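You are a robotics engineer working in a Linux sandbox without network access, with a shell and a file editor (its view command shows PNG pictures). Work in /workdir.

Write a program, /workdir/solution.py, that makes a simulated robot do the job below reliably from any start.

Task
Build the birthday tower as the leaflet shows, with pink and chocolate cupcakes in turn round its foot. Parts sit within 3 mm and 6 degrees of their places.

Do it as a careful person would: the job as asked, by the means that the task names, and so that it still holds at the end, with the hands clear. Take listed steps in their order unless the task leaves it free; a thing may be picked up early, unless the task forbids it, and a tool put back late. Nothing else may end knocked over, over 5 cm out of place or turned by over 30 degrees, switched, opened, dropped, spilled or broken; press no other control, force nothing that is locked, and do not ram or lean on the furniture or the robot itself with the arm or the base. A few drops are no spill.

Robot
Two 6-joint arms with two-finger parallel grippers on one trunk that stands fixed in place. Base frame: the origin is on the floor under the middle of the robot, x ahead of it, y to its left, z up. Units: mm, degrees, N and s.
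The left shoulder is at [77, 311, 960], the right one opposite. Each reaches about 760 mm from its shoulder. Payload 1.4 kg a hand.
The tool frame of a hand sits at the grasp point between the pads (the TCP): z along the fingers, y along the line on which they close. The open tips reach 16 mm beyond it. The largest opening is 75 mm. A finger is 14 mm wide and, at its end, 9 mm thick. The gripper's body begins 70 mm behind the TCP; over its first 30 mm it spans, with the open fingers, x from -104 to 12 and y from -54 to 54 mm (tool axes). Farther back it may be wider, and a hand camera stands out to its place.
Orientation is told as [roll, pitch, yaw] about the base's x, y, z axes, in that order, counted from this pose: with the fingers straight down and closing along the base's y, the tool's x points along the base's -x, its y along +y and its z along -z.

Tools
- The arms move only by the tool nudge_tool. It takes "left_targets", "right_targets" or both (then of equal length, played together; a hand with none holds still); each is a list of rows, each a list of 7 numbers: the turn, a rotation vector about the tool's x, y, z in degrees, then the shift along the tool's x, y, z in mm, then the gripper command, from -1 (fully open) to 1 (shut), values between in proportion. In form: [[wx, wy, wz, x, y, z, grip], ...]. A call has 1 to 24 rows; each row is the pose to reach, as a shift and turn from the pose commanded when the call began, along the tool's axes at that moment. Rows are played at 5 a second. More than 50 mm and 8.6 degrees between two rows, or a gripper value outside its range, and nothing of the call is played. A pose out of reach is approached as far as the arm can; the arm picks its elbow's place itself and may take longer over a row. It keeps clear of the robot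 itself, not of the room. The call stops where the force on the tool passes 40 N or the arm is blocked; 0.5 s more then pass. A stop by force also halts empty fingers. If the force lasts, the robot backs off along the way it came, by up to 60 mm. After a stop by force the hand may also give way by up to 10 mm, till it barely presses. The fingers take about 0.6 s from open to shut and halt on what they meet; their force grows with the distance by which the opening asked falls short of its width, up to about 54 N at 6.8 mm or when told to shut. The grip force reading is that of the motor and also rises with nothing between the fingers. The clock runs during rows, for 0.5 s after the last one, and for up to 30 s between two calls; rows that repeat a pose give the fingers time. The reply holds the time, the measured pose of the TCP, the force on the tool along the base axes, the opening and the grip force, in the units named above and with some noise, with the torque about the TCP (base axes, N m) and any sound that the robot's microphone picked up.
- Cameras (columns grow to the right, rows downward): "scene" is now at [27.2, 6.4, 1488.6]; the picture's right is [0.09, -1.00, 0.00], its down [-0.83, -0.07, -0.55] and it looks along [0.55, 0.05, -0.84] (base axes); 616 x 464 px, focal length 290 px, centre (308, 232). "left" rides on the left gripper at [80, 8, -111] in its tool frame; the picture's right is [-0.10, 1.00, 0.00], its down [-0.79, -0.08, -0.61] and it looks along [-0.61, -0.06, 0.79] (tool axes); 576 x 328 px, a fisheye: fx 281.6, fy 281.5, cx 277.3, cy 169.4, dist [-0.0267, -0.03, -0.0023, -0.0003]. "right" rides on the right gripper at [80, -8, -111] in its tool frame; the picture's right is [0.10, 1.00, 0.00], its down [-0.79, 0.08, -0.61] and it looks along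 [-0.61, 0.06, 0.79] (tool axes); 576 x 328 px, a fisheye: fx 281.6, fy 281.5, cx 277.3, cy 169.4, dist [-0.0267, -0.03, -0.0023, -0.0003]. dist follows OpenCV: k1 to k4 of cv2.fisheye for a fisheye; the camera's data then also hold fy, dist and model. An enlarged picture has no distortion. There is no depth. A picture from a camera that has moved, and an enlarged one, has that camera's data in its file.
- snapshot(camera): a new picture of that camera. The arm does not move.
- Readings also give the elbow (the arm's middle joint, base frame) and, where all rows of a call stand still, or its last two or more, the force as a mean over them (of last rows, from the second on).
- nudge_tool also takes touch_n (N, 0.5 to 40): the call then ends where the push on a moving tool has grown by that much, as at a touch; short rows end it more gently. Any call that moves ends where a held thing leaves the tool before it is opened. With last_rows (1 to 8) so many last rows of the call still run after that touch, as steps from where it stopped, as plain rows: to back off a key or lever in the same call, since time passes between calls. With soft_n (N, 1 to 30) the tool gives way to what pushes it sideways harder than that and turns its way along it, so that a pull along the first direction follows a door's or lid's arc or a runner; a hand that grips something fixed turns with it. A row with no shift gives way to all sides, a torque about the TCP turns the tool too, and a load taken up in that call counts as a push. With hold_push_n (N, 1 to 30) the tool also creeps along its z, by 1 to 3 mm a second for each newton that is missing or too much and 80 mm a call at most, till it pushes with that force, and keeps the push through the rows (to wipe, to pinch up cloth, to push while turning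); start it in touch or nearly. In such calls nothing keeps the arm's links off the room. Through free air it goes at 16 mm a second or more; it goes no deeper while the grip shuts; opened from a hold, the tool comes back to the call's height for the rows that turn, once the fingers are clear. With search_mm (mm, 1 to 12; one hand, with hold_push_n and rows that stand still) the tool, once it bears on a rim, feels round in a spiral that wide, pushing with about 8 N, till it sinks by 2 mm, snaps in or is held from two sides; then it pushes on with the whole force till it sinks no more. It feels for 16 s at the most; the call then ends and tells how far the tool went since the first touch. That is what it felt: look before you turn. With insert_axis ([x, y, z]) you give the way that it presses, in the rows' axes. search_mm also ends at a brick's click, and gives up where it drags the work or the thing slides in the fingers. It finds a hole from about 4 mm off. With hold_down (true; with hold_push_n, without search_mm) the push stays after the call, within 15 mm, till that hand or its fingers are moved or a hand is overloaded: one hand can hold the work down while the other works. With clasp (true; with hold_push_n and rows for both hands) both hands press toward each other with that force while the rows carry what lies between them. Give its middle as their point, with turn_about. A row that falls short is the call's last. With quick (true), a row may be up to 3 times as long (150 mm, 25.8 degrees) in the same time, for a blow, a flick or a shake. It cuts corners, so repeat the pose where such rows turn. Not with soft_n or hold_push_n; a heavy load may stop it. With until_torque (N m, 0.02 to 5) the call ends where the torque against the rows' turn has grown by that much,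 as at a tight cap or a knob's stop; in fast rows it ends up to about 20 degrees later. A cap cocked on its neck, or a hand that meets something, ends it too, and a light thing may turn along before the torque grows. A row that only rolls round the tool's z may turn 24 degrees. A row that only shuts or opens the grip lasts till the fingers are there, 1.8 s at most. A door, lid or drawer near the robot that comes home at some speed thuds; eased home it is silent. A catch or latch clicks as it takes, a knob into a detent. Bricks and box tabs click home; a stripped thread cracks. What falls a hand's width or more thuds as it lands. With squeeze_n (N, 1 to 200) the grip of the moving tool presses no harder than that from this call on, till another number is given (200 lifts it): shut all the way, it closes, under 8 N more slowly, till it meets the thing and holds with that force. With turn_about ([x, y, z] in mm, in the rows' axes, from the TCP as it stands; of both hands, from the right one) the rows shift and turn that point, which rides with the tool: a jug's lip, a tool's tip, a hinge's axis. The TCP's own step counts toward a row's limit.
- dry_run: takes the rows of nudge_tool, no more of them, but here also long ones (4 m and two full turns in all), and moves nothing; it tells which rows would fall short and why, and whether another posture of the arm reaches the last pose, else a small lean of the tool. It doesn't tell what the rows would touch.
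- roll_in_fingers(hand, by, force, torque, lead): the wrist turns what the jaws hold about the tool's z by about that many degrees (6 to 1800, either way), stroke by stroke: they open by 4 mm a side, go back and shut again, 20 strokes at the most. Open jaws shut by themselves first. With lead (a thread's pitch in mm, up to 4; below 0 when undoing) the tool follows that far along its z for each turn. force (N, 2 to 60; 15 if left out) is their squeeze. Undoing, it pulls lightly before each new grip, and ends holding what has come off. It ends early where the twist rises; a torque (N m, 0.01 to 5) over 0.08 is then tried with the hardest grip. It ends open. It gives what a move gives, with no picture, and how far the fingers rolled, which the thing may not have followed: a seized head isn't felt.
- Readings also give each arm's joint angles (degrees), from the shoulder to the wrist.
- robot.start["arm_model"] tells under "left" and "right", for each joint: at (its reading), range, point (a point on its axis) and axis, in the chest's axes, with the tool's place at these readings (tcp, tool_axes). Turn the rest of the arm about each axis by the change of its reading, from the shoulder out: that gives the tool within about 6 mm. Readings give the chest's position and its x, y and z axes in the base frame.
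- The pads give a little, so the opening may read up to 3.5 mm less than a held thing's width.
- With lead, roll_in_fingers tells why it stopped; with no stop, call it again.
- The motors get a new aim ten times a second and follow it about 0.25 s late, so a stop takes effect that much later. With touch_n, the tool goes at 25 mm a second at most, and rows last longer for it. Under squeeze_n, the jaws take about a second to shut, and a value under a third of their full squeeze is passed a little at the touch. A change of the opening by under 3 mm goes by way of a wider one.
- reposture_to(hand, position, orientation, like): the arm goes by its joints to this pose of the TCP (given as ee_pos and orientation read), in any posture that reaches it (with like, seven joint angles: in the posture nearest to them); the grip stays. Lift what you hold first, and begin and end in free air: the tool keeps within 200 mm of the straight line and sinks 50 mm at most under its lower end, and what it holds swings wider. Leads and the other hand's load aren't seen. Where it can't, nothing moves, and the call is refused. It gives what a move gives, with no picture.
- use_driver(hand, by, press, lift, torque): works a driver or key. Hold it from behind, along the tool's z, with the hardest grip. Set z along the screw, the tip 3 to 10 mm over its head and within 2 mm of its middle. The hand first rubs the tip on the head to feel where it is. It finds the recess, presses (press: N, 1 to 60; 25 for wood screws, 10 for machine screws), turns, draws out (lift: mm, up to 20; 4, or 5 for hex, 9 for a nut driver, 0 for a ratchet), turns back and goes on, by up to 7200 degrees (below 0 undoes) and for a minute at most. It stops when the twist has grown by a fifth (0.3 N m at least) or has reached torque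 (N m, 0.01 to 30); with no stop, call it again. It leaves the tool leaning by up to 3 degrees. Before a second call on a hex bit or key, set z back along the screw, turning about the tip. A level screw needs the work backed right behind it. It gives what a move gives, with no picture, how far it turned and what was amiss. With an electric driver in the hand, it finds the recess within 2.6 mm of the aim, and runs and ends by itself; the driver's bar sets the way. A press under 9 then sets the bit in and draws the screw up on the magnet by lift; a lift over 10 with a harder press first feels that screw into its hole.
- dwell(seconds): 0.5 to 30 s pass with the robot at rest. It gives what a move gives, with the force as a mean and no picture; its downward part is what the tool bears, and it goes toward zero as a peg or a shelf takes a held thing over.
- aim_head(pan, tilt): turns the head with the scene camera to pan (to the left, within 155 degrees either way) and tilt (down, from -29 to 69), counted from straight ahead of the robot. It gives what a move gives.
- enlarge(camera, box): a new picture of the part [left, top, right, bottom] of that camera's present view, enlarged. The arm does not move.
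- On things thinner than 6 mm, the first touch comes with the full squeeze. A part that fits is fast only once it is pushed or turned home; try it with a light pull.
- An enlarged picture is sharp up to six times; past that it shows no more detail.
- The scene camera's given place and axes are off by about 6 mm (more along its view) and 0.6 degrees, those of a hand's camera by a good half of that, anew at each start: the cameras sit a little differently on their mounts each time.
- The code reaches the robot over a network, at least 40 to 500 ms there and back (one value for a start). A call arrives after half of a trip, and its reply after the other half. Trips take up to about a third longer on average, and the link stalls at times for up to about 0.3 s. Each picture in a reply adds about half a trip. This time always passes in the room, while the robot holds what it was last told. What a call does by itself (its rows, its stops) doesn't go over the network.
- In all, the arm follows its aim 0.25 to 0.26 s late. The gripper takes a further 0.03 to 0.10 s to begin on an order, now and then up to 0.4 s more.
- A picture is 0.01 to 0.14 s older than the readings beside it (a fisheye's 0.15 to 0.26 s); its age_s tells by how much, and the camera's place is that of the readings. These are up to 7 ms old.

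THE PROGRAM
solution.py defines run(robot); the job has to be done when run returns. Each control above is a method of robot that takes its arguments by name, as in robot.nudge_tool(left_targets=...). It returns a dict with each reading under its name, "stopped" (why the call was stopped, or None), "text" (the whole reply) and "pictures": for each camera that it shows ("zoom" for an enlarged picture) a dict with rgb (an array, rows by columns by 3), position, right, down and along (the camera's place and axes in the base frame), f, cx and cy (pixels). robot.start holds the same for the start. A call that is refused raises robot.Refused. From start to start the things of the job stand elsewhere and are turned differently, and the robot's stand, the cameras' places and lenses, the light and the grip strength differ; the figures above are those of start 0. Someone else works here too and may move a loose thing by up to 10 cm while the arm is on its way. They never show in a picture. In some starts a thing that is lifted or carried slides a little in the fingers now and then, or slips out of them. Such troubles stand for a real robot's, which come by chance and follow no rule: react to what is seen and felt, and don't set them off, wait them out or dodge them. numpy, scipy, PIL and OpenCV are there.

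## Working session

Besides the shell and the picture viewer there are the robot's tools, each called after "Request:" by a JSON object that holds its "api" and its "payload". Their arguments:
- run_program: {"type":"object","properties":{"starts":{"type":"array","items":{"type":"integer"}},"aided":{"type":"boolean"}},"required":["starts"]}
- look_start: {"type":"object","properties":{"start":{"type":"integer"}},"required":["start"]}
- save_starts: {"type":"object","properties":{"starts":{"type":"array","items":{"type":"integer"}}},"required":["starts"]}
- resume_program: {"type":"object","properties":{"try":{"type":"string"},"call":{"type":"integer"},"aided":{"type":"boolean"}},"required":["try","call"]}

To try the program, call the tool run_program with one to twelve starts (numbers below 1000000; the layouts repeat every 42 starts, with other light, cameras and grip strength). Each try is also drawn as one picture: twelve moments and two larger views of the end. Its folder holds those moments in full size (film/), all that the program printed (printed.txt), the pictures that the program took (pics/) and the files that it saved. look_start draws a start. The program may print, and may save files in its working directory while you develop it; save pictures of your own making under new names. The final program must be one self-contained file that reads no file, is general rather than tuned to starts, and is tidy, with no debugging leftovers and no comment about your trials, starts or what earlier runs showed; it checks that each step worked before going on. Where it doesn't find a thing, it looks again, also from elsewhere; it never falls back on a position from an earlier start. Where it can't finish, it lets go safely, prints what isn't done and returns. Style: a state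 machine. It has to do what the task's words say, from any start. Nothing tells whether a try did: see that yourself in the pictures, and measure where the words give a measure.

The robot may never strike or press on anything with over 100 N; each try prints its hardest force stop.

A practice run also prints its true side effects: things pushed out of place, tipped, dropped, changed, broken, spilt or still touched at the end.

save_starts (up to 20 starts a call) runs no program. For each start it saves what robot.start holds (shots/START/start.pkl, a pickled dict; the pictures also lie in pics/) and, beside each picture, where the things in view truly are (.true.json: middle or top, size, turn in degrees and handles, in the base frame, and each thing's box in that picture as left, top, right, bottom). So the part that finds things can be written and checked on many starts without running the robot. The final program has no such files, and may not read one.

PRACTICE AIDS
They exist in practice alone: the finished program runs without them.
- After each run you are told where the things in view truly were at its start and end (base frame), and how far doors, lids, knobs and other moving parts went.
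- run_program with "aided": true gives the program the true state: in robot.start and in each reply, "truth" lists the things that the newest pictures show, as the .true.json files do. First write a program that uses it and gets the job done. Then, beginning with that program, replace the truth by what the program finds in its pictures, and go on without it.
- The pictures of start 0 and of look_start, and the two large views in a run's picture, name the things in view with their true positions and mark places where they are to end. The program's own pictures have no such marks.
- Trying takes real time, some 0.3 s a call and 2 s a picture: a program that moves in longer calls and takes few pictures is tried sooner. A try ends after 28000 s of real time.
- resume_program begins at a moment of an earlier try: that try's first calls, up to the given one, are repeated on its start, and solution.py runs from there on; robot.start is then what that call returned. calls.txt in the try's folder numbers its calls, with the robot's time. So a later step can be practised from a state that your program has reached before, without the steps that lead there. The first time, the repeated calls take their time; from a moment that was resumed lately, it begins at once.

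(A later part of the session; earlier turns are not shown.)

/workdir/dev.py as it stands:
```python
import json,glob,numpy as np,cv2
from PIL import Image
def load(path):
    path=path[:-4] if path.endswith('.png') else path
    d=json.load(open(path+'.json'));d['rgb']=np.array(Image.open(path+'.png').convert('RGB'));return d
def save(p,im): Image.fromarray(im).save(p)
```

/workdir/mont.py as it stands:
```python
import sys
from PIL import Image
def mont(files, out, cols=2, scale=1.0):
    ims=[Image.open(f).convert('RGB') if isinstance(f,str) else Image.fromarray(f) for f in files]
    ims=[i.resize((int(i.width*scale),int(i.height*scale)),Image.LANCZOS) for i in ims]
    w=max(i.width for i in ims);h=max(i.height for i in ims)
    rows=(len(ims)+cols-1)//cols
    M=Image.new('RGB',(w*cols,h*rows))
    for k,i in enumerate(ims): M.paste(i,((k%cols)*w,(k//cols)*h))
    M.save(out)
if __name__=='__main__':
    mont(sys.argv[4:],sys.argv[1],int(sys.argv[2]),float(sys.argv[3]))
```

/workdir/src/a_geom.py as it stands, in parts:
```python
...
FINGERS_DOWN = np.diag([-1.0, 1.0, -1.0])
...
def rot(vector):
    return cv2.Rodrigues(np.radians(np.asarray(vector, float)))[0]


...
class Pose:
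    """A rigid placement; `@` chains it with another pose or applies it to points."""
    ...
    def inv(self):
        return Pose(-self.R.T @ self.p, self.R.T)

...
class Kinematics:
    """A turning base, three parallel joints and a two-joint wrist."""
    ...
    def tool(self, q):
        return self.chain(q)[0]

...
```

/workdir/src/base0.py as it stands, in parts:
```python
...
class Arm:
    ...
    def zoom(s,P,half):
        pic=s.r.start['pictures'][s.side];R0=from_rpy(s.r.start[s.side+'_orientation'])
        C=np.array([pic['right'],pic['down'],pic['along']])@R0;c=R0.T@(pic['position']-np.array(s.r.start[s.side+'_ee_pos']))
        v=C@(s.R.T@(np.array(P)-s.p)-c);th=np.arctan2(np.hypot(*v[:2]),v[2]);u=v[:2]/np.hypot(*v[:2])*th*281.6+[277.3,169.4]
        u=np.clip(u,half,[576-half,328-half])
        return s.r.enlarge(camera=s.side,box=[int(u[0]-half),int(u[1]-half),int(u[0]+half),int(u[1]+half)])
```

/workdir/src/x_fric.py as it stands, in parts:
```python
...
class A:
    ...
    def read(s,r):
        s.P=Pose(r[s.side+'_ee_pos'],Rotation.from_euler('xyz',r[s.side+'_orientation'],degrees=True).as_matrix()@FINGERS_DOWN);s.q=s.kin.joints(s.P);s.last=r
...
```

Request:
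{"api": "run_program", "payload": {"starts": [2]}}

```text
start 2: the program ran to its end; ended at 133 s after 81 calls; force stops 0; side effects: none; picture: runs/008_start2/film.png
truly, at the start (base frame, mm): blue tower stand middle [477.0, 53.0, 759.0], turned -81.0 degrees; pink cupcake middle [386.0, 426.0, 769.0], turned -89.0 degrees; chocolate cupcake middle [359.0, 305.0, 769.0], turned -14.0 degrees; pink cupcake middle [453.0, 322.0, 769.0], turned 91.0 degrees; chocolate cupcake middle [457.0, 400.0, 769.0], turned 138.0 degrees; pink cupcake middle [532.0, 397.0, 769.0], turned -175.0 degrees; chocolate cupcake middle [526.0, 294.0, 769.0], turned -136.0 degrees; pink cupcake middle [608.0, 393.0, 769.0], turned -81.0 degrees; chocolate cupcake middle [605.0, 315.0, 769.0], turned -34.0 degrees; gold pillar middle [404.0, -154.0, 809.0], turned -85.0 degrees; striped candle middle [354.0, -158.0, 786.0], turned -85.0 degrees; gold pillar middle [408.0, -202.0, 809.0], turned -85.0 degrees; striped candle middle [358.0, -206.0, 786.0], turned -85.0 degrees; gold pillar middle [412.0, -250.0, 809.0], turned -85.0 degrees; striped candle middle [362.0, -254.0, 786.0], turned -85.0 degrees; gold pillar middle [416.0, -298.0, 809.0], turned -85.0 degrees
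truly, at the end (base frame, mm): blue tower stand middle [477.0, 53.0, 759.0], turned -81.0 degrees; pink cupcake middle [386.0, 426.0, 769.0], turned -89.0 degrees; chocolate cupcake middle [359.0, 305.0, 769.0], turned -14.0 degrees; pink cupcake middle [453.0, 322.0, 769.0], turned 91.0 degrees; chocolate cupcake middle [457.0, 400.0, 769.0], turned 138.0 degrees; pink cupcake middle [532.0, 397.0, 769.0], turned -175.0 degrees; chocolate cupcake middle [526.0, 294.0, 769.0], turned -136.0 degrees; pink cupcake middle [608.0, 393.0, 769.0], turned -81.0 degrees; chocolate cupcake middle [605.0, 315.0, 769.0], turned -34.0 degrees; gold pillar middle [404.0, -154.0, 809.0], turned -85.0 degrees; striped candle middle [354.0, -158.0, 786.0], turned -85.0 degrees; gold pillar middle [408.0, -202.0, 809.0], turned -85.0 degrees; striped candle middle [358.0, -206.0, 786.0], turned -85.0 degrees; gold pillar middle [412.0, -250.0, 809.0], turned -85.0 degrees; striped candle middle [362.0, -254.0, 786.0], turned -85.0 degrees; gold pillar middle [416.0, -298.0, 809.0], turned -85.0 degrees
```

```bash
cd /workdir; python3 - <<'E'
import pickle,numpy as np
np.set_printoptions(precision=2,suppress=True,linewidth=200)
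log=pickle.load(open('runs/008_start2/log.pkl','rb'));pq=0
for l in log:
    if l['side']=='right':
        print(l['tag'][:4],l['t'],'e',l['qc']-l['q'],'dq',l['q']-pq if l['tag']!='view' else '');pq=l['q']
print(log[1]['text'][:300])
E
python3 mont.py tmp/a.png 3 0.8 runs/008_start2/pics/*zoom.png
```

```text
rep 7.9 e [ 0.39  0.91 -1.   -0.1  -0.28 -0.37] dq [32.12 28.39 76.31 50.51 89.23 -1.89]
dwel 11.6 e [ 0.36  0.9  -0.97 -0.02 -0.25 -0.31] dq [ 0.03  0.01 -0.03 -0.07 -0.03 -0.06]
ramp 13.8 e [ 0.14  0.61 -0.63  0.44  0.54  0.46] dq [ 2.72  2.79 -2.84  2.04  1.71  1.74]
ramp 16.1 e [-0.25 -0.72  0.17 -0.29 -0.43 -0.34] dq [-4.61 -3.67  4.2  -4.27 -4.03 -4.2 ]
ramp 18.3 e [ 0.14  0.79 -0.88  0.61  0.26  0.27] dq [ 4.61  3.49 -3.94  4.1   4.31  4.39]
ramp 20.5 e [-0.29 -0.95  0.77 -0.73 -0.75 -0.37] dq [-4.58 -3.26  3.35 -3.66 -3.99 -4.36]
dwel 24.2 e [-0.26 -0.91  0.69 -0.68 -0.79 -0.44] dq [-0.03 -0.04  0.08 -0.05  0.03  0.07]
step 25.0 e [-0.1  -0.68  0.33 -0.36 -0.56 -0.18] dq [ 0.04 -0.03  0.16 -0.13 -0.03 -0.06]
step 25.8 e [ 0.02 -0.48  0.07 -0.1  -0.25  0.04] dq [ 0.08  0.01  0.06 -0.06 -0.11 -0.02]
step 26.8 e [ 0.24 -0.27 -0.01 -0.24 -0.    0.17] dq [-0.02 -0.02 -0.12  0.34 -0.05  0.07]
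step 27.6 e [ 0.25 -0.04 -0.32  0.05  0.06  0.29] dq [ 0.19 -0.03  0.11 -0.09  0.14  0.08]
step 28.4 e [ 0.31  0.22 -0.46  0.14  0.39  0.46] dq [ 0.24  0.04 -0.16  0.22 -0.03  0.12]
step 29.2 e [ 0.05  0.45 -0.66  0.35  0.13  0.26] dq [ 0.56  0.07 -0.1   0.09  0.55  0.5 ]
step 30.1 e [ 0.23  0.76 -1.05  0.73  0.38  0.46] dq [ 0.11 -0.01  0.09 -0.08  0.05  0.1 ]
step 30.9 e [ 0.16  0.84 -0.92  0.64  0.32  0.25] dq [ 0.38  0.22 -0.43  0.38  0.36  0.51]
step 31.7 e [ 0.16  0.79 -0.79  0.68  0.33  0.17] dq [ 0.1   0.15 -0.23  0.07  0.09  0.18]
step 32.6 e [ 0.27  0.88 -0.87  0.75  0.48  0.37] dq [-0.01  0.   -0.03  0.03 -0.05 -0.1 ]
step 33.6 e [ 0.2   0.68 -0.62  0.51  0.45  0.23] dq [ 0.17  0.3  -0.35  0.34  0.13  0.24]
step 34.4 e [ 0.28  0.57 -0.42  0.32  0.49  0.23] dq [ 0.02  0.21 -0.3   0.29  0.06  0.11]
step 35.3 e [ 0.33  0.74 -0.56  0.5   0.57  0.28] dq [ 0.05 -0.07  0.04 -0.07  0.02  0.05]
step 36.1 e [ 0.24  0.73 -0.51  0.46  0.67  0.39] dq [ 0.19  0.11 -0.14  0.13  0.   -0.01]
step 37.0 e [ 0.23  0.76 -0.62  0.55  0.53  0.21] dq [0.11 0.07 0.01 0.01 0.24 0.28]
step 37.8 e [ 0.19  0.5  -0.31  0.01  0.54  0.41] dq [ 0.34  0.56 -0.61  0.84  0.29  0.11]
step 38.6 e [ 0.23  0.83 -0.56  0.44  0.66  0.3 ] dq [ 0.46  0.17 -0.26  0.07  0.38  0.6 ]
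step 39.5 e [ 0.16  0.93 -0.8   0.6   0.45  0.43] dq [ 1.07  0.9  -0.76  0.84  1.22  0.87]
rep 40.7 e [-0.17 -0.7   0.48  0.82 -0.36  0.51] dq [-34.18 -12.5   13.95   6.65  -0.14   0.18]
dwel 44.3 e [-0.07 -0.7   0.45  0.46 -0.49  0.42] dq [-0.11  0.    0.03  0.37  0.13  0.09]
ramp 46.6 e [ 0.11  0.66 -0.73  0.59  0.26  0.17] dq [ 2.32  1.14 -1.32  2.37  1.75  2.75]
ramp 48.8 e [-0.26 -0.56  0.07 -0.28 -0.52 -0.26] dq [-4.63 -3.78  4.2  -4.14 -4.22 -4.57]
ramp 51.0 e [ 0.19  0.5  -0.57  0.4   0.41  0.34] dq [ 4.56  3.94 -4.36  4.32  4.07  4.4 ]
ramp 53.3 e [-0.36 -0.92  0.63 -0.77 -0.66 -0.35] dq [-4.45 -3.58  3.79 -3.83 -3.93 -4.31]
dwel 56.9 e [-0.31 -0.9   0.61 -0.77 -0.65 -0.31] dq [-0.05 -0.02  0.02 -0.   -0.01 -0.05]
step 57.7 e [-0.14 -0.7   0.38 -0.54 -0.46 -0.14] dq [ 0.03 -0.    0.02 -0.02  0.01  0.03]
step 58.6 e [-0.01 -0.5   0.2  -0.36 -0.28  0.  ] dq [ 0.06 -0.   -0.02  0.02  0.02  0.06]
step 59.4 e [ 0.01 -0.29  0.01 -0.18 -0.07  0.22] dq [ 0.19 -0.01 -0.01  0.02 -0.   -0.01]
step 60.2 e [ 0.21 -0.09 -0.19  0.02  0.13  0.42] dq [0. 0. 0. 0. 0. 0.]
step 61.0 e [ 0.37  0.14 -0.37  0.08  0.41  0.68] dq [ 0.14  0.07 -0.11  0.24  0.02  0.04]
step 61.9 e [ 0.24  0.4  -0.6   0.37  0.3   0.28] dq [ 0.43  0.04 -0.07  0.01  0.4   0.7 ]
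step 62.7 e [ 0.51  0.7  -0.78  0.36  0.62  0.65] dq [ 0.03  0.01 -0.12  0.31 -0.01 -0.07]
step 63.6 e [ 0.39  0.85 -1.02  0.66  0.44  0.35] dq [ 0.42  0.15 -0.06 -0.    0.47  0.6 ]
step 64.4 e [ 0.25  0.85 -1.13  0.76  0.48  0.22] dq [ 0.24  0.09  0.01 -0.    0.07  0.23]
step 65.2 e [ 0.24  0.76 -0.77  0.6   0.4   0.41] dq [ 0.11  0.19 -0.45  0.26  0.17 -0.09]
step 66.1 e [ 0.2   0.86 -0.9   0.73  0.39  0.48] dq [ 0.14 -0.    0.02 -0.02  0.11  0.04]
step 66.9 e [ 0.33  0.35 -0.19  0.04  0.54  0.41] dq [-0.03  0.62 -0.8   0.79 -0.05  0.17]
step 67.7 e [ 0.27  0.48 -0.26  0.08  0.57  0.26] dq [ 0.16 -0.03 -0.03  0.06  0.07  0.25]
step 68.6 e [ 0.22  0.51 -0.36  0.25  0.63  0.21] dq [ 0.16  0.07  0.   -0.07  0.04  0.15]
step 69.4 e [ 0.32  0.61 -0.46  0.35  0.73  0.31] dq [0. 0. 0. 0. 0. 0.]
step 70.2 e [ 0.24  0.72 -0.78  0.46  0.38  0.44] dq [0.38 0.19 0.02 0.19 0.65 0.17]
step 71.1 e [ 0.22  0.52 -0.69  0.56  0.41  0.24] dq [ 0.52  0.7  -0.59  0.4   0.48  0.7 ]
step 71.9 e [ 0.25  0.57 -0.58  0.27  0.42  0.4 ] dq [ 0.97  0.95 -1.11  1.3   0.98  0.85]
view 78.4 e [ 0.26 -0.51  0.09 -0.6   0.43  0.16] dq 
view 79.6 e [ 0.25 -0.47  0.08 -0.46  0.48  0.15] dq 
view 85.4 e [-0.    0.66 -0.82  0.64 -0.28 -0.2 ] dq 
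view 88.0 e [-0.15  0.3  -0.12  0.2  -0.66 -0.31] dq 
view 89.2 e [-0.15  0.29 -0.08  0.17 -0.66 -0.31] dq 
view 94.9 e [ 0.09 -0.59  0.19 -0.35  0.35  0.34] dq 
view 97.8 e [ 0.23 -0.77  0.85 -1.09  0.56  0.43] dq 
view 99.1 e [ 0.19 -0.74  0.65 -0.8   0.32  0.41] dq 
view 104.3 e [ 0.05 -0.63  0.38 -0.46  0.01 -0.33] dq 
view 105.5 e [ 0.08 -0.64  0.36 -0.45  0.14 -0.31] dq 
view 111.2 e [-0.13  0.5  -0.63  0.28 -0.3   0.54] dq 
view 114.4 e [-0.26  0.58 -0.57  0.15 -0.39  0.67] dq 
view 115.7 e [-0.24  0.57 -0.57  0.14 -0.36  0.68] dq 
view 120.7 e [ 0.28 -0.67 -0.62  0.44  0.5  -0.46] dq 
view 121.9 e [ 0.29 -0.65 -0.57  0.37  0.51 -0.45] dq 
view 127.0 e [-0.19  0.57  0.41 -0.5  -0.3   0.63] dq 
view 128.2 e [-0.21  0.6   0.37 -0.48 -0.38  0.41] dq 
view 131.3 e [ 0.31 -0.75 -0.72  0.57  0.51 -0.54] dq 
view 132.5 e [ 0.26 -0.77 -0.67  0.53  0.57 -0.53] dq 
time: 6.9
left_ee_pos: [220.3, 518.3, 1016.2]
left_orientation: [-0.1, 0.8, 20.2]
left_force: [-1.0, -1.0, -2.1]
left_wrist_torque: [0.03, 0.0, 0.0]
left_finger_gap: 74.9
left_grasp_force: 0.0
left_joint angles: [-49.1, 9.2, 0.0, 86.6, 85.1, 90.3, -28.8]
left_elbow: [99.1, 347.0, 1223.1]
right_ee_po
```

View /workdir/tmp/a.png

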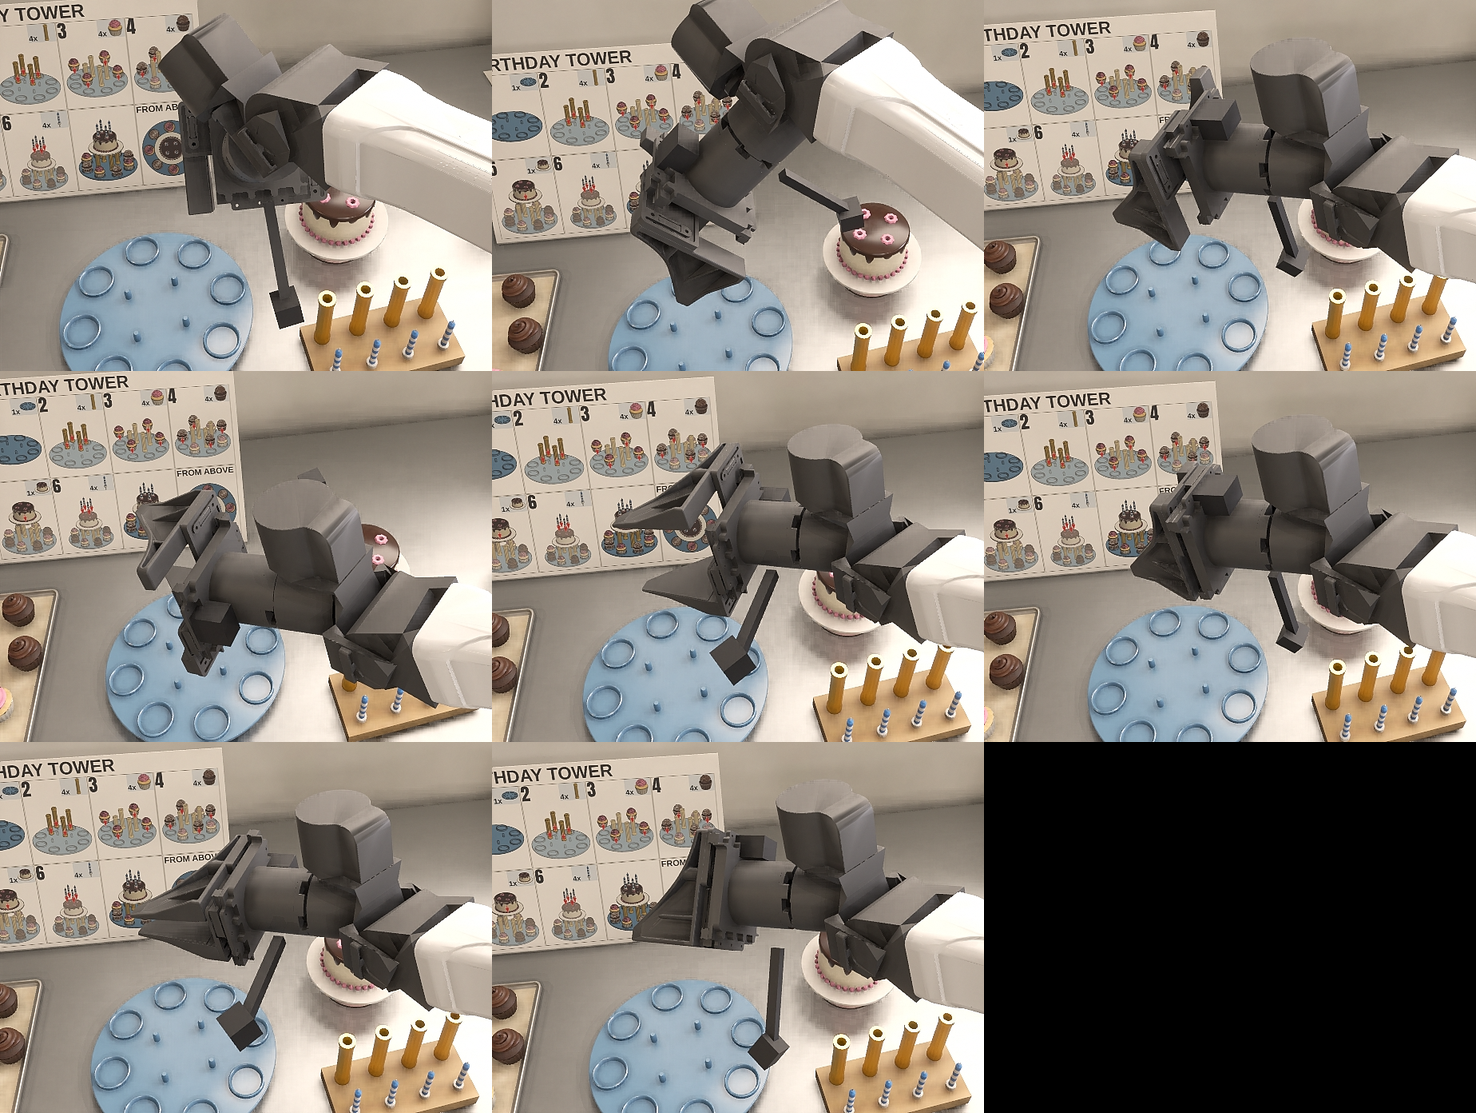

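```bash
cd /workdir; python3 - <<'E'
import pickle,numpy as np
exec(open('src/a_geom.py').read())
np.set_printoptions(precision=2,suppress=True,linewidth=200)
log=pickle.load(open('runs/008_start2/log.pkl','rb'));pq=0;pp=0;pc=0
st=pickle.load(open('shots/2/start.pkl','rb'));k=Kinematics(st['arm_model']['right'],np.array(st['chest position']))
for l in log[6:26]+log[31:42]:
    if l['side']=='right':
        P=k.tool(l['q']).p;C=k.tool(l['qc']).p
        print(l['tag'][:4],l['qr'],'ik-raw',l['q']-l['qr'],'dp',P-pp,'dc',C-pc,l['F']);pp=P;pc=C
E
```

```text
ramp [34.9 31.1 73.5 52.4 91.2  0. ] ik-raw [-0.02 -0.09  0.19 -0.1  -0.01 -0.02] dp [440.9 -38.9 943.7] dc [441.37 -37.9  941.72] [-3.0, -2.3, -0.7]
ramp [30.3 27.8 77.  48.6 87.2 -4.4] ik-raw [ 0.   -0.05  0.04  0.04  0.    0.02] dp [ 17.  -23.2  10.8] dc [ 16.62 -24.65  16.75] [2.2, 0.5, 1.2]
dwel [30.2 27.8 77.1 48.6 87.2 -4.4] ik-raw [ 0.07 -0.09  0.02 -0.    0.04  0.08] dp [ 0.  -0.3 -0.1] dc [0. 0. 0.] [2.7, 1.4, -0.2]
step [30.3 27.7 77.3 48.4 87.2 -4.3] ik-raw [ 0.01 -0.02 -0.02  0.07  0.01 -0.07] dp [-0.3  0.2 -0.5] dc [-0.61  1.02 -0.68] [2.0, 1.4, 0.8]
step [30.4 27.7 77.3 48.4 87.1 -4.4] ik-raw [-0.01 -0.01  0.04  0.01 -0.    0.01] dp [-0.5  0.8 -0.3] dc [-0.62  1.02 -0.68] [1.4, 0.2, 0.5]
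step [30.4 27.7 77.2 48.7 87.1 -4.3] ik-raw [-0.03 -0.03  0.02  0.05 -0.05 -0.02] dp [-0.8 -0.4  0.4] dc [-0.62  1.01 -0.68] [2.7, 1.7, 0.7]
step [30.5 27.7 77.2 48.7 87.1 -4.3] ik-raw [ 0.07 -0.06  0.13 -0.04  0.09  0.06] dp [-0.7  1.  -0.3] dc [-0.63  1.01 -0.68] [1.7, -0.1, 0.6]
step [30.8 27.7 77.1 48.9 87.2 -4.2] ik-raw [ 0.01 -0.01  0.07 -0.02 -0.04  0.08] dp [-1.3  1.7  0.3] dc [-0.95  1.51 -1.02] [-1.2, -0.5, -0.8]
step [31.4 27.8 77.  49.  87.8 -3.6] ik-raw [-0.03 -0.05  0.07 -0.03 -0.09 -0.02] dp [-1.7  2.8 -0.1] dc [-0.96  1.51 -1.02] [-1.6, -0.7, -0.8]
step [31.5 27.8 77.  48.9 87.8 -3.5] ik-raw [-0.02 -0.06  0.16 -0.01 -0.03 -0.02] dp [-0.5  0.7 -0.3] dc [-0.97  1.5  -1.01] [-0.6, -0.2, -0.5]
step [31.8 28.  76.7 49.3 88.1 -3. ] ik-raw [ 0.06 -0.04  0.03 -0.03  0.03 -0.  ] dp [-1.1  2.1  0.2] dc [-0.98  1.49 -1.01] [-2.2, -1.2, -1.0]
step [31.9 28.2 76.4 49.4 88.2 -2.9] ik-raw [ 0.05 -0.08  0.1  -0.06  0.02  0.07] dp [ 0.2  0.9 -0. ] dc [-0.33  0.5  -0.34] [-3.0, -0.9, -0.3]
step [31.9 28.2 76.4 49.4 88.2 -2.9] ik-raw [ 0.04 -0.08  0.08 -0.04 -0.03 -0.02] dp [0.  0.  0.1] dc [-0.33  0.5  -0.34] [-1.1, -0.8, -0.4]
step [32.1 28.5 76.1 49.7 88.3 -2.7] ik-raw [ 0.01 -0.08  0.02  0.    0.    0.01] dp [-0.6  1.  -0.8] dc [-0.33  0.49 -0.34] [-3.7, -1.7, -2.4]
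step [32.1 28.7 75.7 50.  88.3 -2.6] ik-raw [ 0.04 -0.06  0.12 -0.01  0.06  0.02] dp [-0.   0.1 -0.3] dc [-0.33  0.49 -0.34] [-2.8, -2.2, -1.9]
step [32.2 28.7 75.7 50.  88.4 -2.6] ik-raw [-0.01 -0.14  0.16 -0.08 -0.02  0.06] dp [-0.1  0.4  0.4] dc [-0.33  0.49 -0.34] [0.2, -0.1, 0.7]
step [32.4 28.7 75.7 50.  88.4 -2.5] ik-raw [-0.02 -0.03  0.02  0.05 -0.02 -0.05] dp [-0.8  1.3 -0.2] dc [-0.33  0.49 -0.33] [-0.5, -1.0, -0.2]
step [32.5 28.8 75.7 50.  88.6 -2.3] ik-raw [-0.01 -0.06  0.03  0.06  0.02  0.03] dp [-0.3  0.3 -0.6] dc [-0.33  0.49 -0.33] [-1.5, -1.0, -0.6]
step [32.8 29.4 75.  51.  88.9 -2.2] ik-raw [ 0.02 -0.1   0.12 -0.1   0.01  0.04] dp [-1.9  1.1 -1.9] dc [-1.01  1.47 -1.  ] [-2.0, -3.2, -1.4]
step [33.2 29.6 74.7 51.1 89.2 -1.6] ik-raw [ 0.09 -0.13  0.16 -0.13  0.08  0.04] dp [-1.1  3.  -0. ] dc [-1.7   2.44 -1.66] [-0.9, -0.9, 0.1]
ramp [ 2.3 19.3 86.5 61.4 92.1  2.1] ik-raw [ 0.02 -0.12  0.11 -0.02 -0.01  0.06] dp [ -17.  -244.1    5.8] dc [ -16.43 -244.08    9.15] [-3.2, -0.3, -1.9]
ramp [-2.2 15.7 90.3 57.6 88.1 -2.2] ik-raw [ 0.06 -0.1   0.11 -0.05  0.07  0.05] dp [ -0.4 -20.6   5.1] dc [ -0.76 -21.59   8.52] [1.2, -0.3, -0.1]
dwel [-2.2 15.6 90.4 57.6 88.1 -2.2] ik-raw [ 0.01 -0.02  0.03 -0.05  0.05  0.01] dp [-0.1 -0.3  0. ] dc [0. 0. 0.] [0.9, 0.2, 0.5]
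step [-2.2 15.6 90.4 57.5 88.1 -2.2] ik-raw [ 0.05 -0.02  0.05  0.03  0.06  0.04] dp [-0.   0.2 -0.1] dc [ 0.06  0.86 -0.35] [2.5, 1.1, 0.6]
step [-2.1 15.6 90.4 57.5 88.1 -2.1] ik-raw [ 0.01 -0.03  0.04  0.04  0.08 -0.  ] dp [0.  0.4 0.1] dc [ 0.06  0.86 -0.35] [1.6, 0.3, 0.3]
step [-1.9 15.7 90.4 57.5 88.2 -2.1] ik-raw [-0.   -0.13  0.02  0.07 -0.03 -0.01] dp [-0.   1.2  0.1] dc [ 0.06  0.86 -0.35] [1.6, 0.0, -0.4]
step [-1.9 15.7 90.4 57.5 88.2 -2.1] ik-raw [-0.   -0.13  0.02  0.07 -0.03 -0.01] dp [0. 0. 0.] dc [ 0.05  0.86 -0.35] [1.1, -0.6, 1.0]
step [-1.8 15.7 90.3 57.8 88.2 -2. ] ik-raw [ 0.04 -0.06  0.01  0.   -0.01 -0.08] dp [-0.5  0.9  0. ] dc [ 0.07  1.29 -0.52] [-0.2, 0.2, 0.2]
step [-1.3 15.7 90.3 57.8 88.6 -1.4] ik-raw [-0.04 -0.03 -0.06  0.01 -0.    0.02] dp [0.3 2.1 0.1] dc [ 0.07  1.29 -0.52] [-1.2, 0.0, -0.4]
step [-1.3 15.8 90.1 58.1 88.6 -1.4] ik-raw [-0.01 -0.12  0.02  0.03 -0.02 -0.05] dp [-0.8  0.2  0.4] dc [ 0.06  1.29 -0.52] [-2.5, 0.0, -0.8]
step [-0.9 15.9 90.  58.1 89.1 -0.8] ik-raw [ 0.02 -0.07  0.06  0.02 -0.04 -0.05] dp [ 0.3  1.8 -0.6] dc [ 0.06  1.29 -0.52] [-1.6, -0.8, -0.5]
```

```bash
cd /workdir; cat > t1.py <<'E'
import pickle,glob
exec(open('src/a_geom.py').read())
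from dev import *
from mont import mont
log=[l for l in pickle.load(open('runs/008_start2/log.pkl','rb')) if 'pic' in l];F=sorted(glob.glob('runs/008_start2/pics/*zoom.png'))
st=pickle.load(open('shots/2/start.pkl','rb'));k=Kinematics(st['arm_model']['right'],np.array(st['chest position']))
ims=[]
for i,plane in ((7,'y'),(5,'y'),(1,'y'),(4,'x'),(6,'x'),(2,'y')):
    d=load(F[i]);T=k.tool(log[i]['q']+[-1.67,0.72,-0.05,2.58,-1.95,2.26]);C=Pose(d['position'],np.array([d['right'],d['down'],d['along']]).T)
    print(i,(T.inv()@C.p).round())
    a,b=np.meshgrid(np.arange(-130,130,.5),np.arange(-230,30,.5))
    X=np.stack([a,0*a,b],-1) if plane=='y' else np.stack([0*a-10,a,b],-1)
    Xc=(C.inv()@T)@X;u=Xc[...,:2]/Xc[...,2:]*d['f']+[d['cx'],d['cy']]
    im=cv2.remap((255*(d['rgb']/255.)**0.6).astype('uint8'),u[...,0].astype('f4'),u[...,1].astype('f4'),1)
    for g in range(-120,130,20):
        cv2.line(im,((g+130)*2,0),((g+130)*2,520),(255,255,0) if g else (255,0,0),1);cv2.putText(im,str(g),((g+130)*2-12,12),0,.35,(255,0,0))
    for g in range(-220,30,20):
        cv2.line(im,(0,(g+230)*2),(520,(g+230)*2),(255,255,0) if g else (255,0,0),1);cv2.putText(im,str(g),(0,(g+230)*2),0,.35,(255,0,0))
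    ims.append(im)
mont(ims,'tmp/a.png',3,1)
E
python3 t1.py
```

```text
7 [   6.  450. -315.]
5 [-317.  319. -317.]
1 [-236.  371. -330.]
4 [ 308.  319. -309.]
6 [ 309.  315. -308.]
2 [-317.  314. -318.]
```

View /workdir/tmp/a.png

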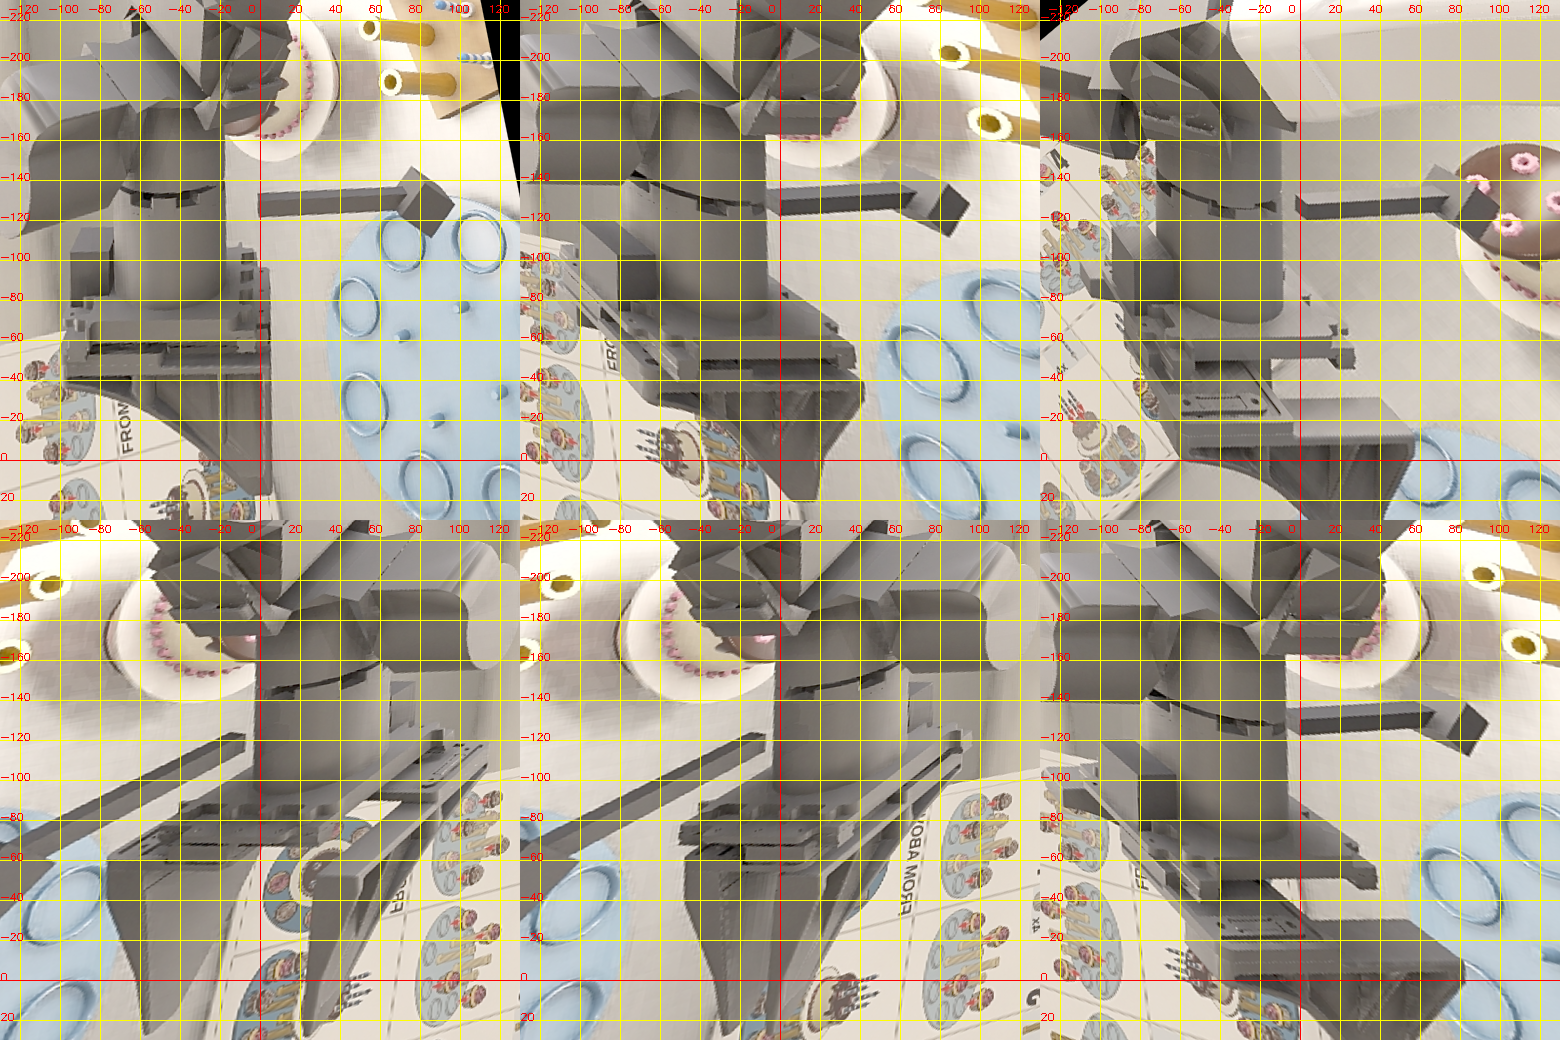

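```bash
cd /workdir; export OMP_NUM_THREADS=1; grep -n enlarge runs/007_start2/calls.txt | head -8 | cut -c1-200; cat > t1.py <<'E'
import pickle,glob
exec(open('src/a_geom.py').read())
from dev import *
from mont import mont
np.set_printoptions(precision=2,suppress=True,linewidth=200)
for f in sorted(glob.glob('runs/007_start2/pics/*zoom.png'))[:8]+sorted(glob.glob('runs/008_start2/pics/*zoom.png'))[:2]:
    d=load(f);print(f[-12:],d['rgb'].shape,{k:v for k,v in d.items() if k in('f','cx','cy','box','age_s')})
print({k:v for k,v in load('runs/007_start2/pics/000_right.png').items() if k!='rgb'})
mp={(2,'right'):[-2.28,-1.48,1.25],(2,'left'):[1.25,-1.13,-1.28],(3,'right'):[1.4,4.03,-.77],(3,'left'):[1.94,-.47,.6],(5,'right'):[4.08,-3.43,-5.75],(5,'left'):[-.69,.92,-4.88]}
mr={(2,'right'):[-.29,-.14,.08],(2,'left'):[.13,.12,.13],(3,'right'):[-.06,.16,.03],(3,'left'):[-.29,-.22,-.16],(5,'right'):[.12,.2,-.1],(5,'left'):[-.78,.13,.07]}
ims=[]
for s in (2,3,5):
  st=pickle.load(open(f'shots/{s}/start.pkl','rb'));F=sorted(glob.glob(f'runs/006_start{s}/pics/*zoom.png'))
  for side,f in (('right',F[14]),('left',F[29])):
    p=st['pictures'][side];T=Pose(st[side+'_ee_pos'],Rotation.from_euler('xyz',st[side+'_orientation'],degrees=True).as_matrix()@FINGERS_DOWN)
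    M=T.inv()@Pose(p['position'],np.array([p['right'],p['down'],p['along']]).T)@Pose(mp[s,side],rot(mr[s,side]));d=load(f)
    a,b=np.meshgrid(np.arange(-60,60,1/6),np.arange(24,-16,-1/6))
    Xc=M.inv()@np.stack([0*a+4,a*(1 if side=='right' else -1),b],-1);u=Xc[...,:2]/Xc[...,2:]*d['f']+[d['cx']-.5,d['cy']-.5]
    im=cv2.remap((255*(d['rgb']/255.)**0.6).astype('uint8'),u[...,0].astype('f4'),u[...,1].astype('f4'),1)
    for g in (-47.5,-42.5,-37.5,37.5,42.5,47.5):cv2.line(im,(int((g+60)*6),0),(int((g+60)*6),520),(255,255,0),1)
    for g in (16,6,-4):cv2.line(im,(0,(24-g)*6),(720,(24-g)*6),(255,255,0),1)
    ims.append(im)
mont(ims,'tmp/a.png',2,1)
E
python3 t1.py
```

```text
7:7 8.9 s enlarge
8:8 9.1 s enlarge
9:9 9.3 s enlarge
15:15 15.9 s enlarge
19:19 19.0 s enlarge
21:21 22.6 s enlarge
23:23 23.9 s enlarge
24:24 24.1 s enlarge
008_zoom.png (576, 576, 3) {'f': 1427.1, 'cx': 278.1, 'cy': 736.1, 'age_s': 0.22}
009_zoom.png (576, 576, 3) {'f': 1069.3, 'cx': 279.8, 'cy': 765.7, 'age_s': 0.22}
010_zoom.png (576, 576, 3) {'f': 585.2, 'cx': 279.6, 'cy': 453.9, 'age_s': 0.23}
018_zoom.png (576, 576, 3) {'f': 1002.5, 'cx': 263.3, 'cy': 595.1, 'age_s': 0.238}
022_zoom.png (576, 576, 3) {'f': 1100.3, 'cx': 284.8, 'cy': 315.4, 'age_s': 0.227}
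025_zoom.png (576, 576, 3) {'f': 1099.3, 'cx': 297.8, 'cy': 319.8, 'age_s': 0.236}
027_zoom.png (576, 576, 3) {'f': 830.6, 'cx': 278.0, 'cy': 477.6, 'age_s': 0.234}
028_zoom.png (576, 576, 3) {'f': 1741.3, 'cx': 255.2, 'cy': 910.5, 'age_s': 0.234}
070_zoom.png (464, 616, 3) {'f': 783.7, 'cx': 326.7, 'cy': 174.1, 'age_s': 0.026}
075_zoom.png (464, 616, 3) {'f': 746.5, 'cx': 385.8, 'cy': 223.9, 'age_s': 0.019}
{'position': [228.7, -132.9, 1109.4], 'right': [-0.1021, 0.9947, 0.0105], 'down': [0.7867, 0.0743, 0.6129], 'along': [0.6088, 0.0709, -0.7901], 'f': 281.6, 'cx': 277.3, 'cy': 169.4, 'fy': 281.5, 'dist': [-0.0267, -0.03, -0.0023, -0.0003], 'model': 'fisheye', 'age_s': 0.237}
```

View /workdir/tmp/a.png

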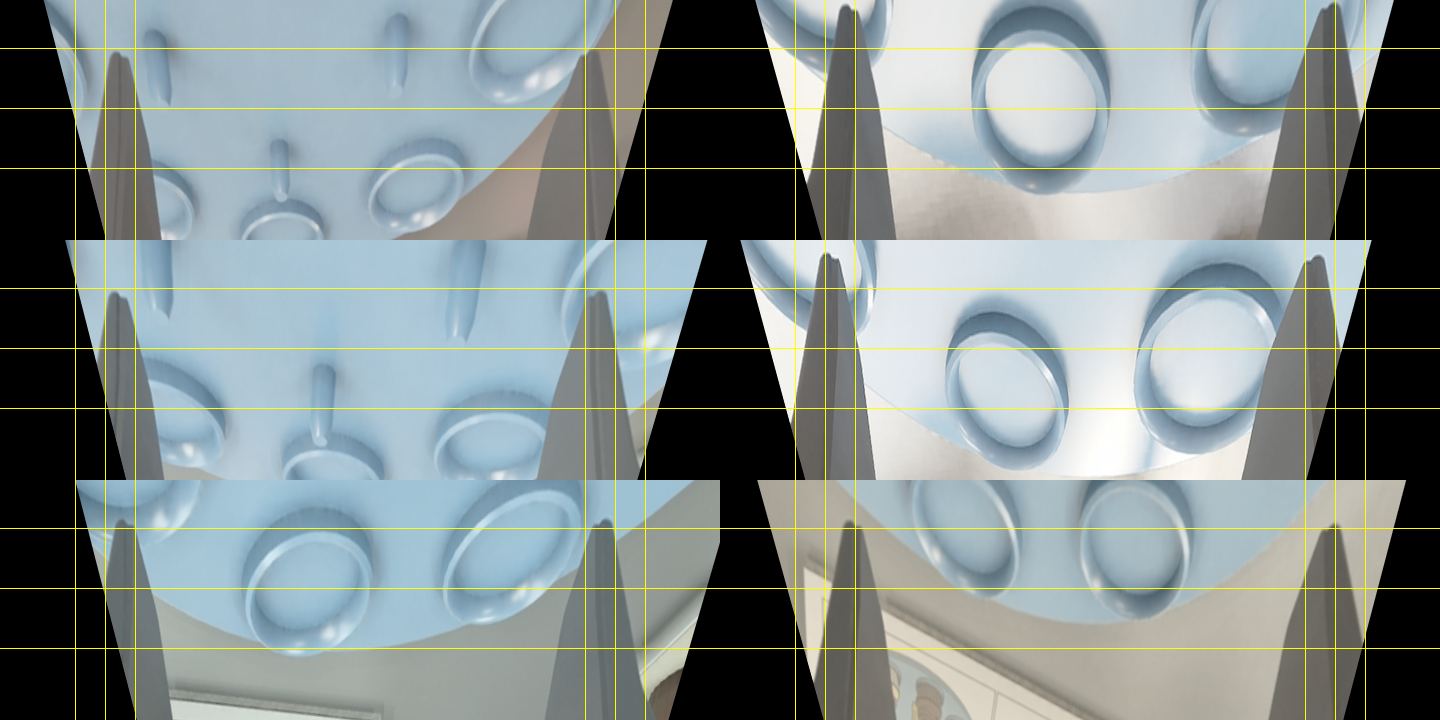

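```bash
cd /workdir; export OMP_NUM_THREADS=1; cat > t1.py <<'E'
import pickle,glob
exec(open('src/a_geom.py').read())
from dev import *
from mont import mont
np.set_printoptions(precision=2,suppress=True,linewidth=200)
def cast(rgb):
    im=cv2.blur(rgb.astype('f4'),(5,5))[::4,::4].reshape(-1,3);im=im[(im.min(1)>50)&(im.max(1)<240)]
    return np.median(im/im.mean(1,keepdims=True),0)
for s in (2,3,5):
    print(s,[cast(load(f'runs/006_start{s}/pics/000_{c}.png')['rgb']) for c in ('scene','right','left')])
    F=sorted(glob.glob(f'runs/006_start{s}/pics/*zoom.png'))
    print('   ',[cast(load(f)['rgb']) for f in F[0:3]+F[15:18]])
mont([f'runs/006_start{s}/pics/000_{c}.png' for s in (2,3,5) for c in ('right','left')]+[f'runs/005_start{s}/pics/000_{c}.png' for s in (7,8,9) for c in ('right','left')],'tmp/a.png',4,0.6)
E
python3 t1.py
```

```text
2 [array([1.08, 1.  , 0.92], dtype=float32), array([1.07, 1.01, 0.93], dtype=float32), array([1.06, 1.01, 0.93], dtype=float32)]
    [array([1.06, 1.01, 0.94], dtype=float32), array([1.05, 1.01, 0.94], dtype=float32), array([1.05, 1.01, 0.95], dtype=float32), array([1.03, 1.01, 0.96], dtype=float32), array([1.05, 1.01, 0.95], dtype=float32), array([1.05, 1.01, 0.95], dtype=float32)]
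3 [array([1.05, 1.02, 0.93], dtype=float32), array([0.98, 1.03, 1.  ], dtype=float32), array([1.06, 1.01, 0.93], dtype=float32)]
    [array([0.98, 1.03, 0.99], dtype=float32), array([0.96, 1.03, 1.01], dtype=float32), array([0.97, 1.03, 1.01], dtype=float32), array([1.03, 1.01, 0.97], dtype=float32), array([1.04, 1.01, 0.96], dtype=float32), array([1.02, 1.01, 0.97], dtype=float32)]
5 [array([1.06, 1.03, 0.91], dtype=float32), array([0.96, 1.04, 1.  ], dtype=float32), array([1.08, 1.02, 0.9 ], dtype=float32)]
    [array([0.96, 1.04, 1.  ], dtype=float32), array([0.95, 1.04, 1.01], dtype=float32), array([0.96, 1.04, 1.  ], dtype=float32), array([1.06, 1.03, 0.92], dtype=float32), array([1.07, 1.02, 0.91], dtype=float32), array([1.05, 1.02, 0.93], dtype=float32)]
```

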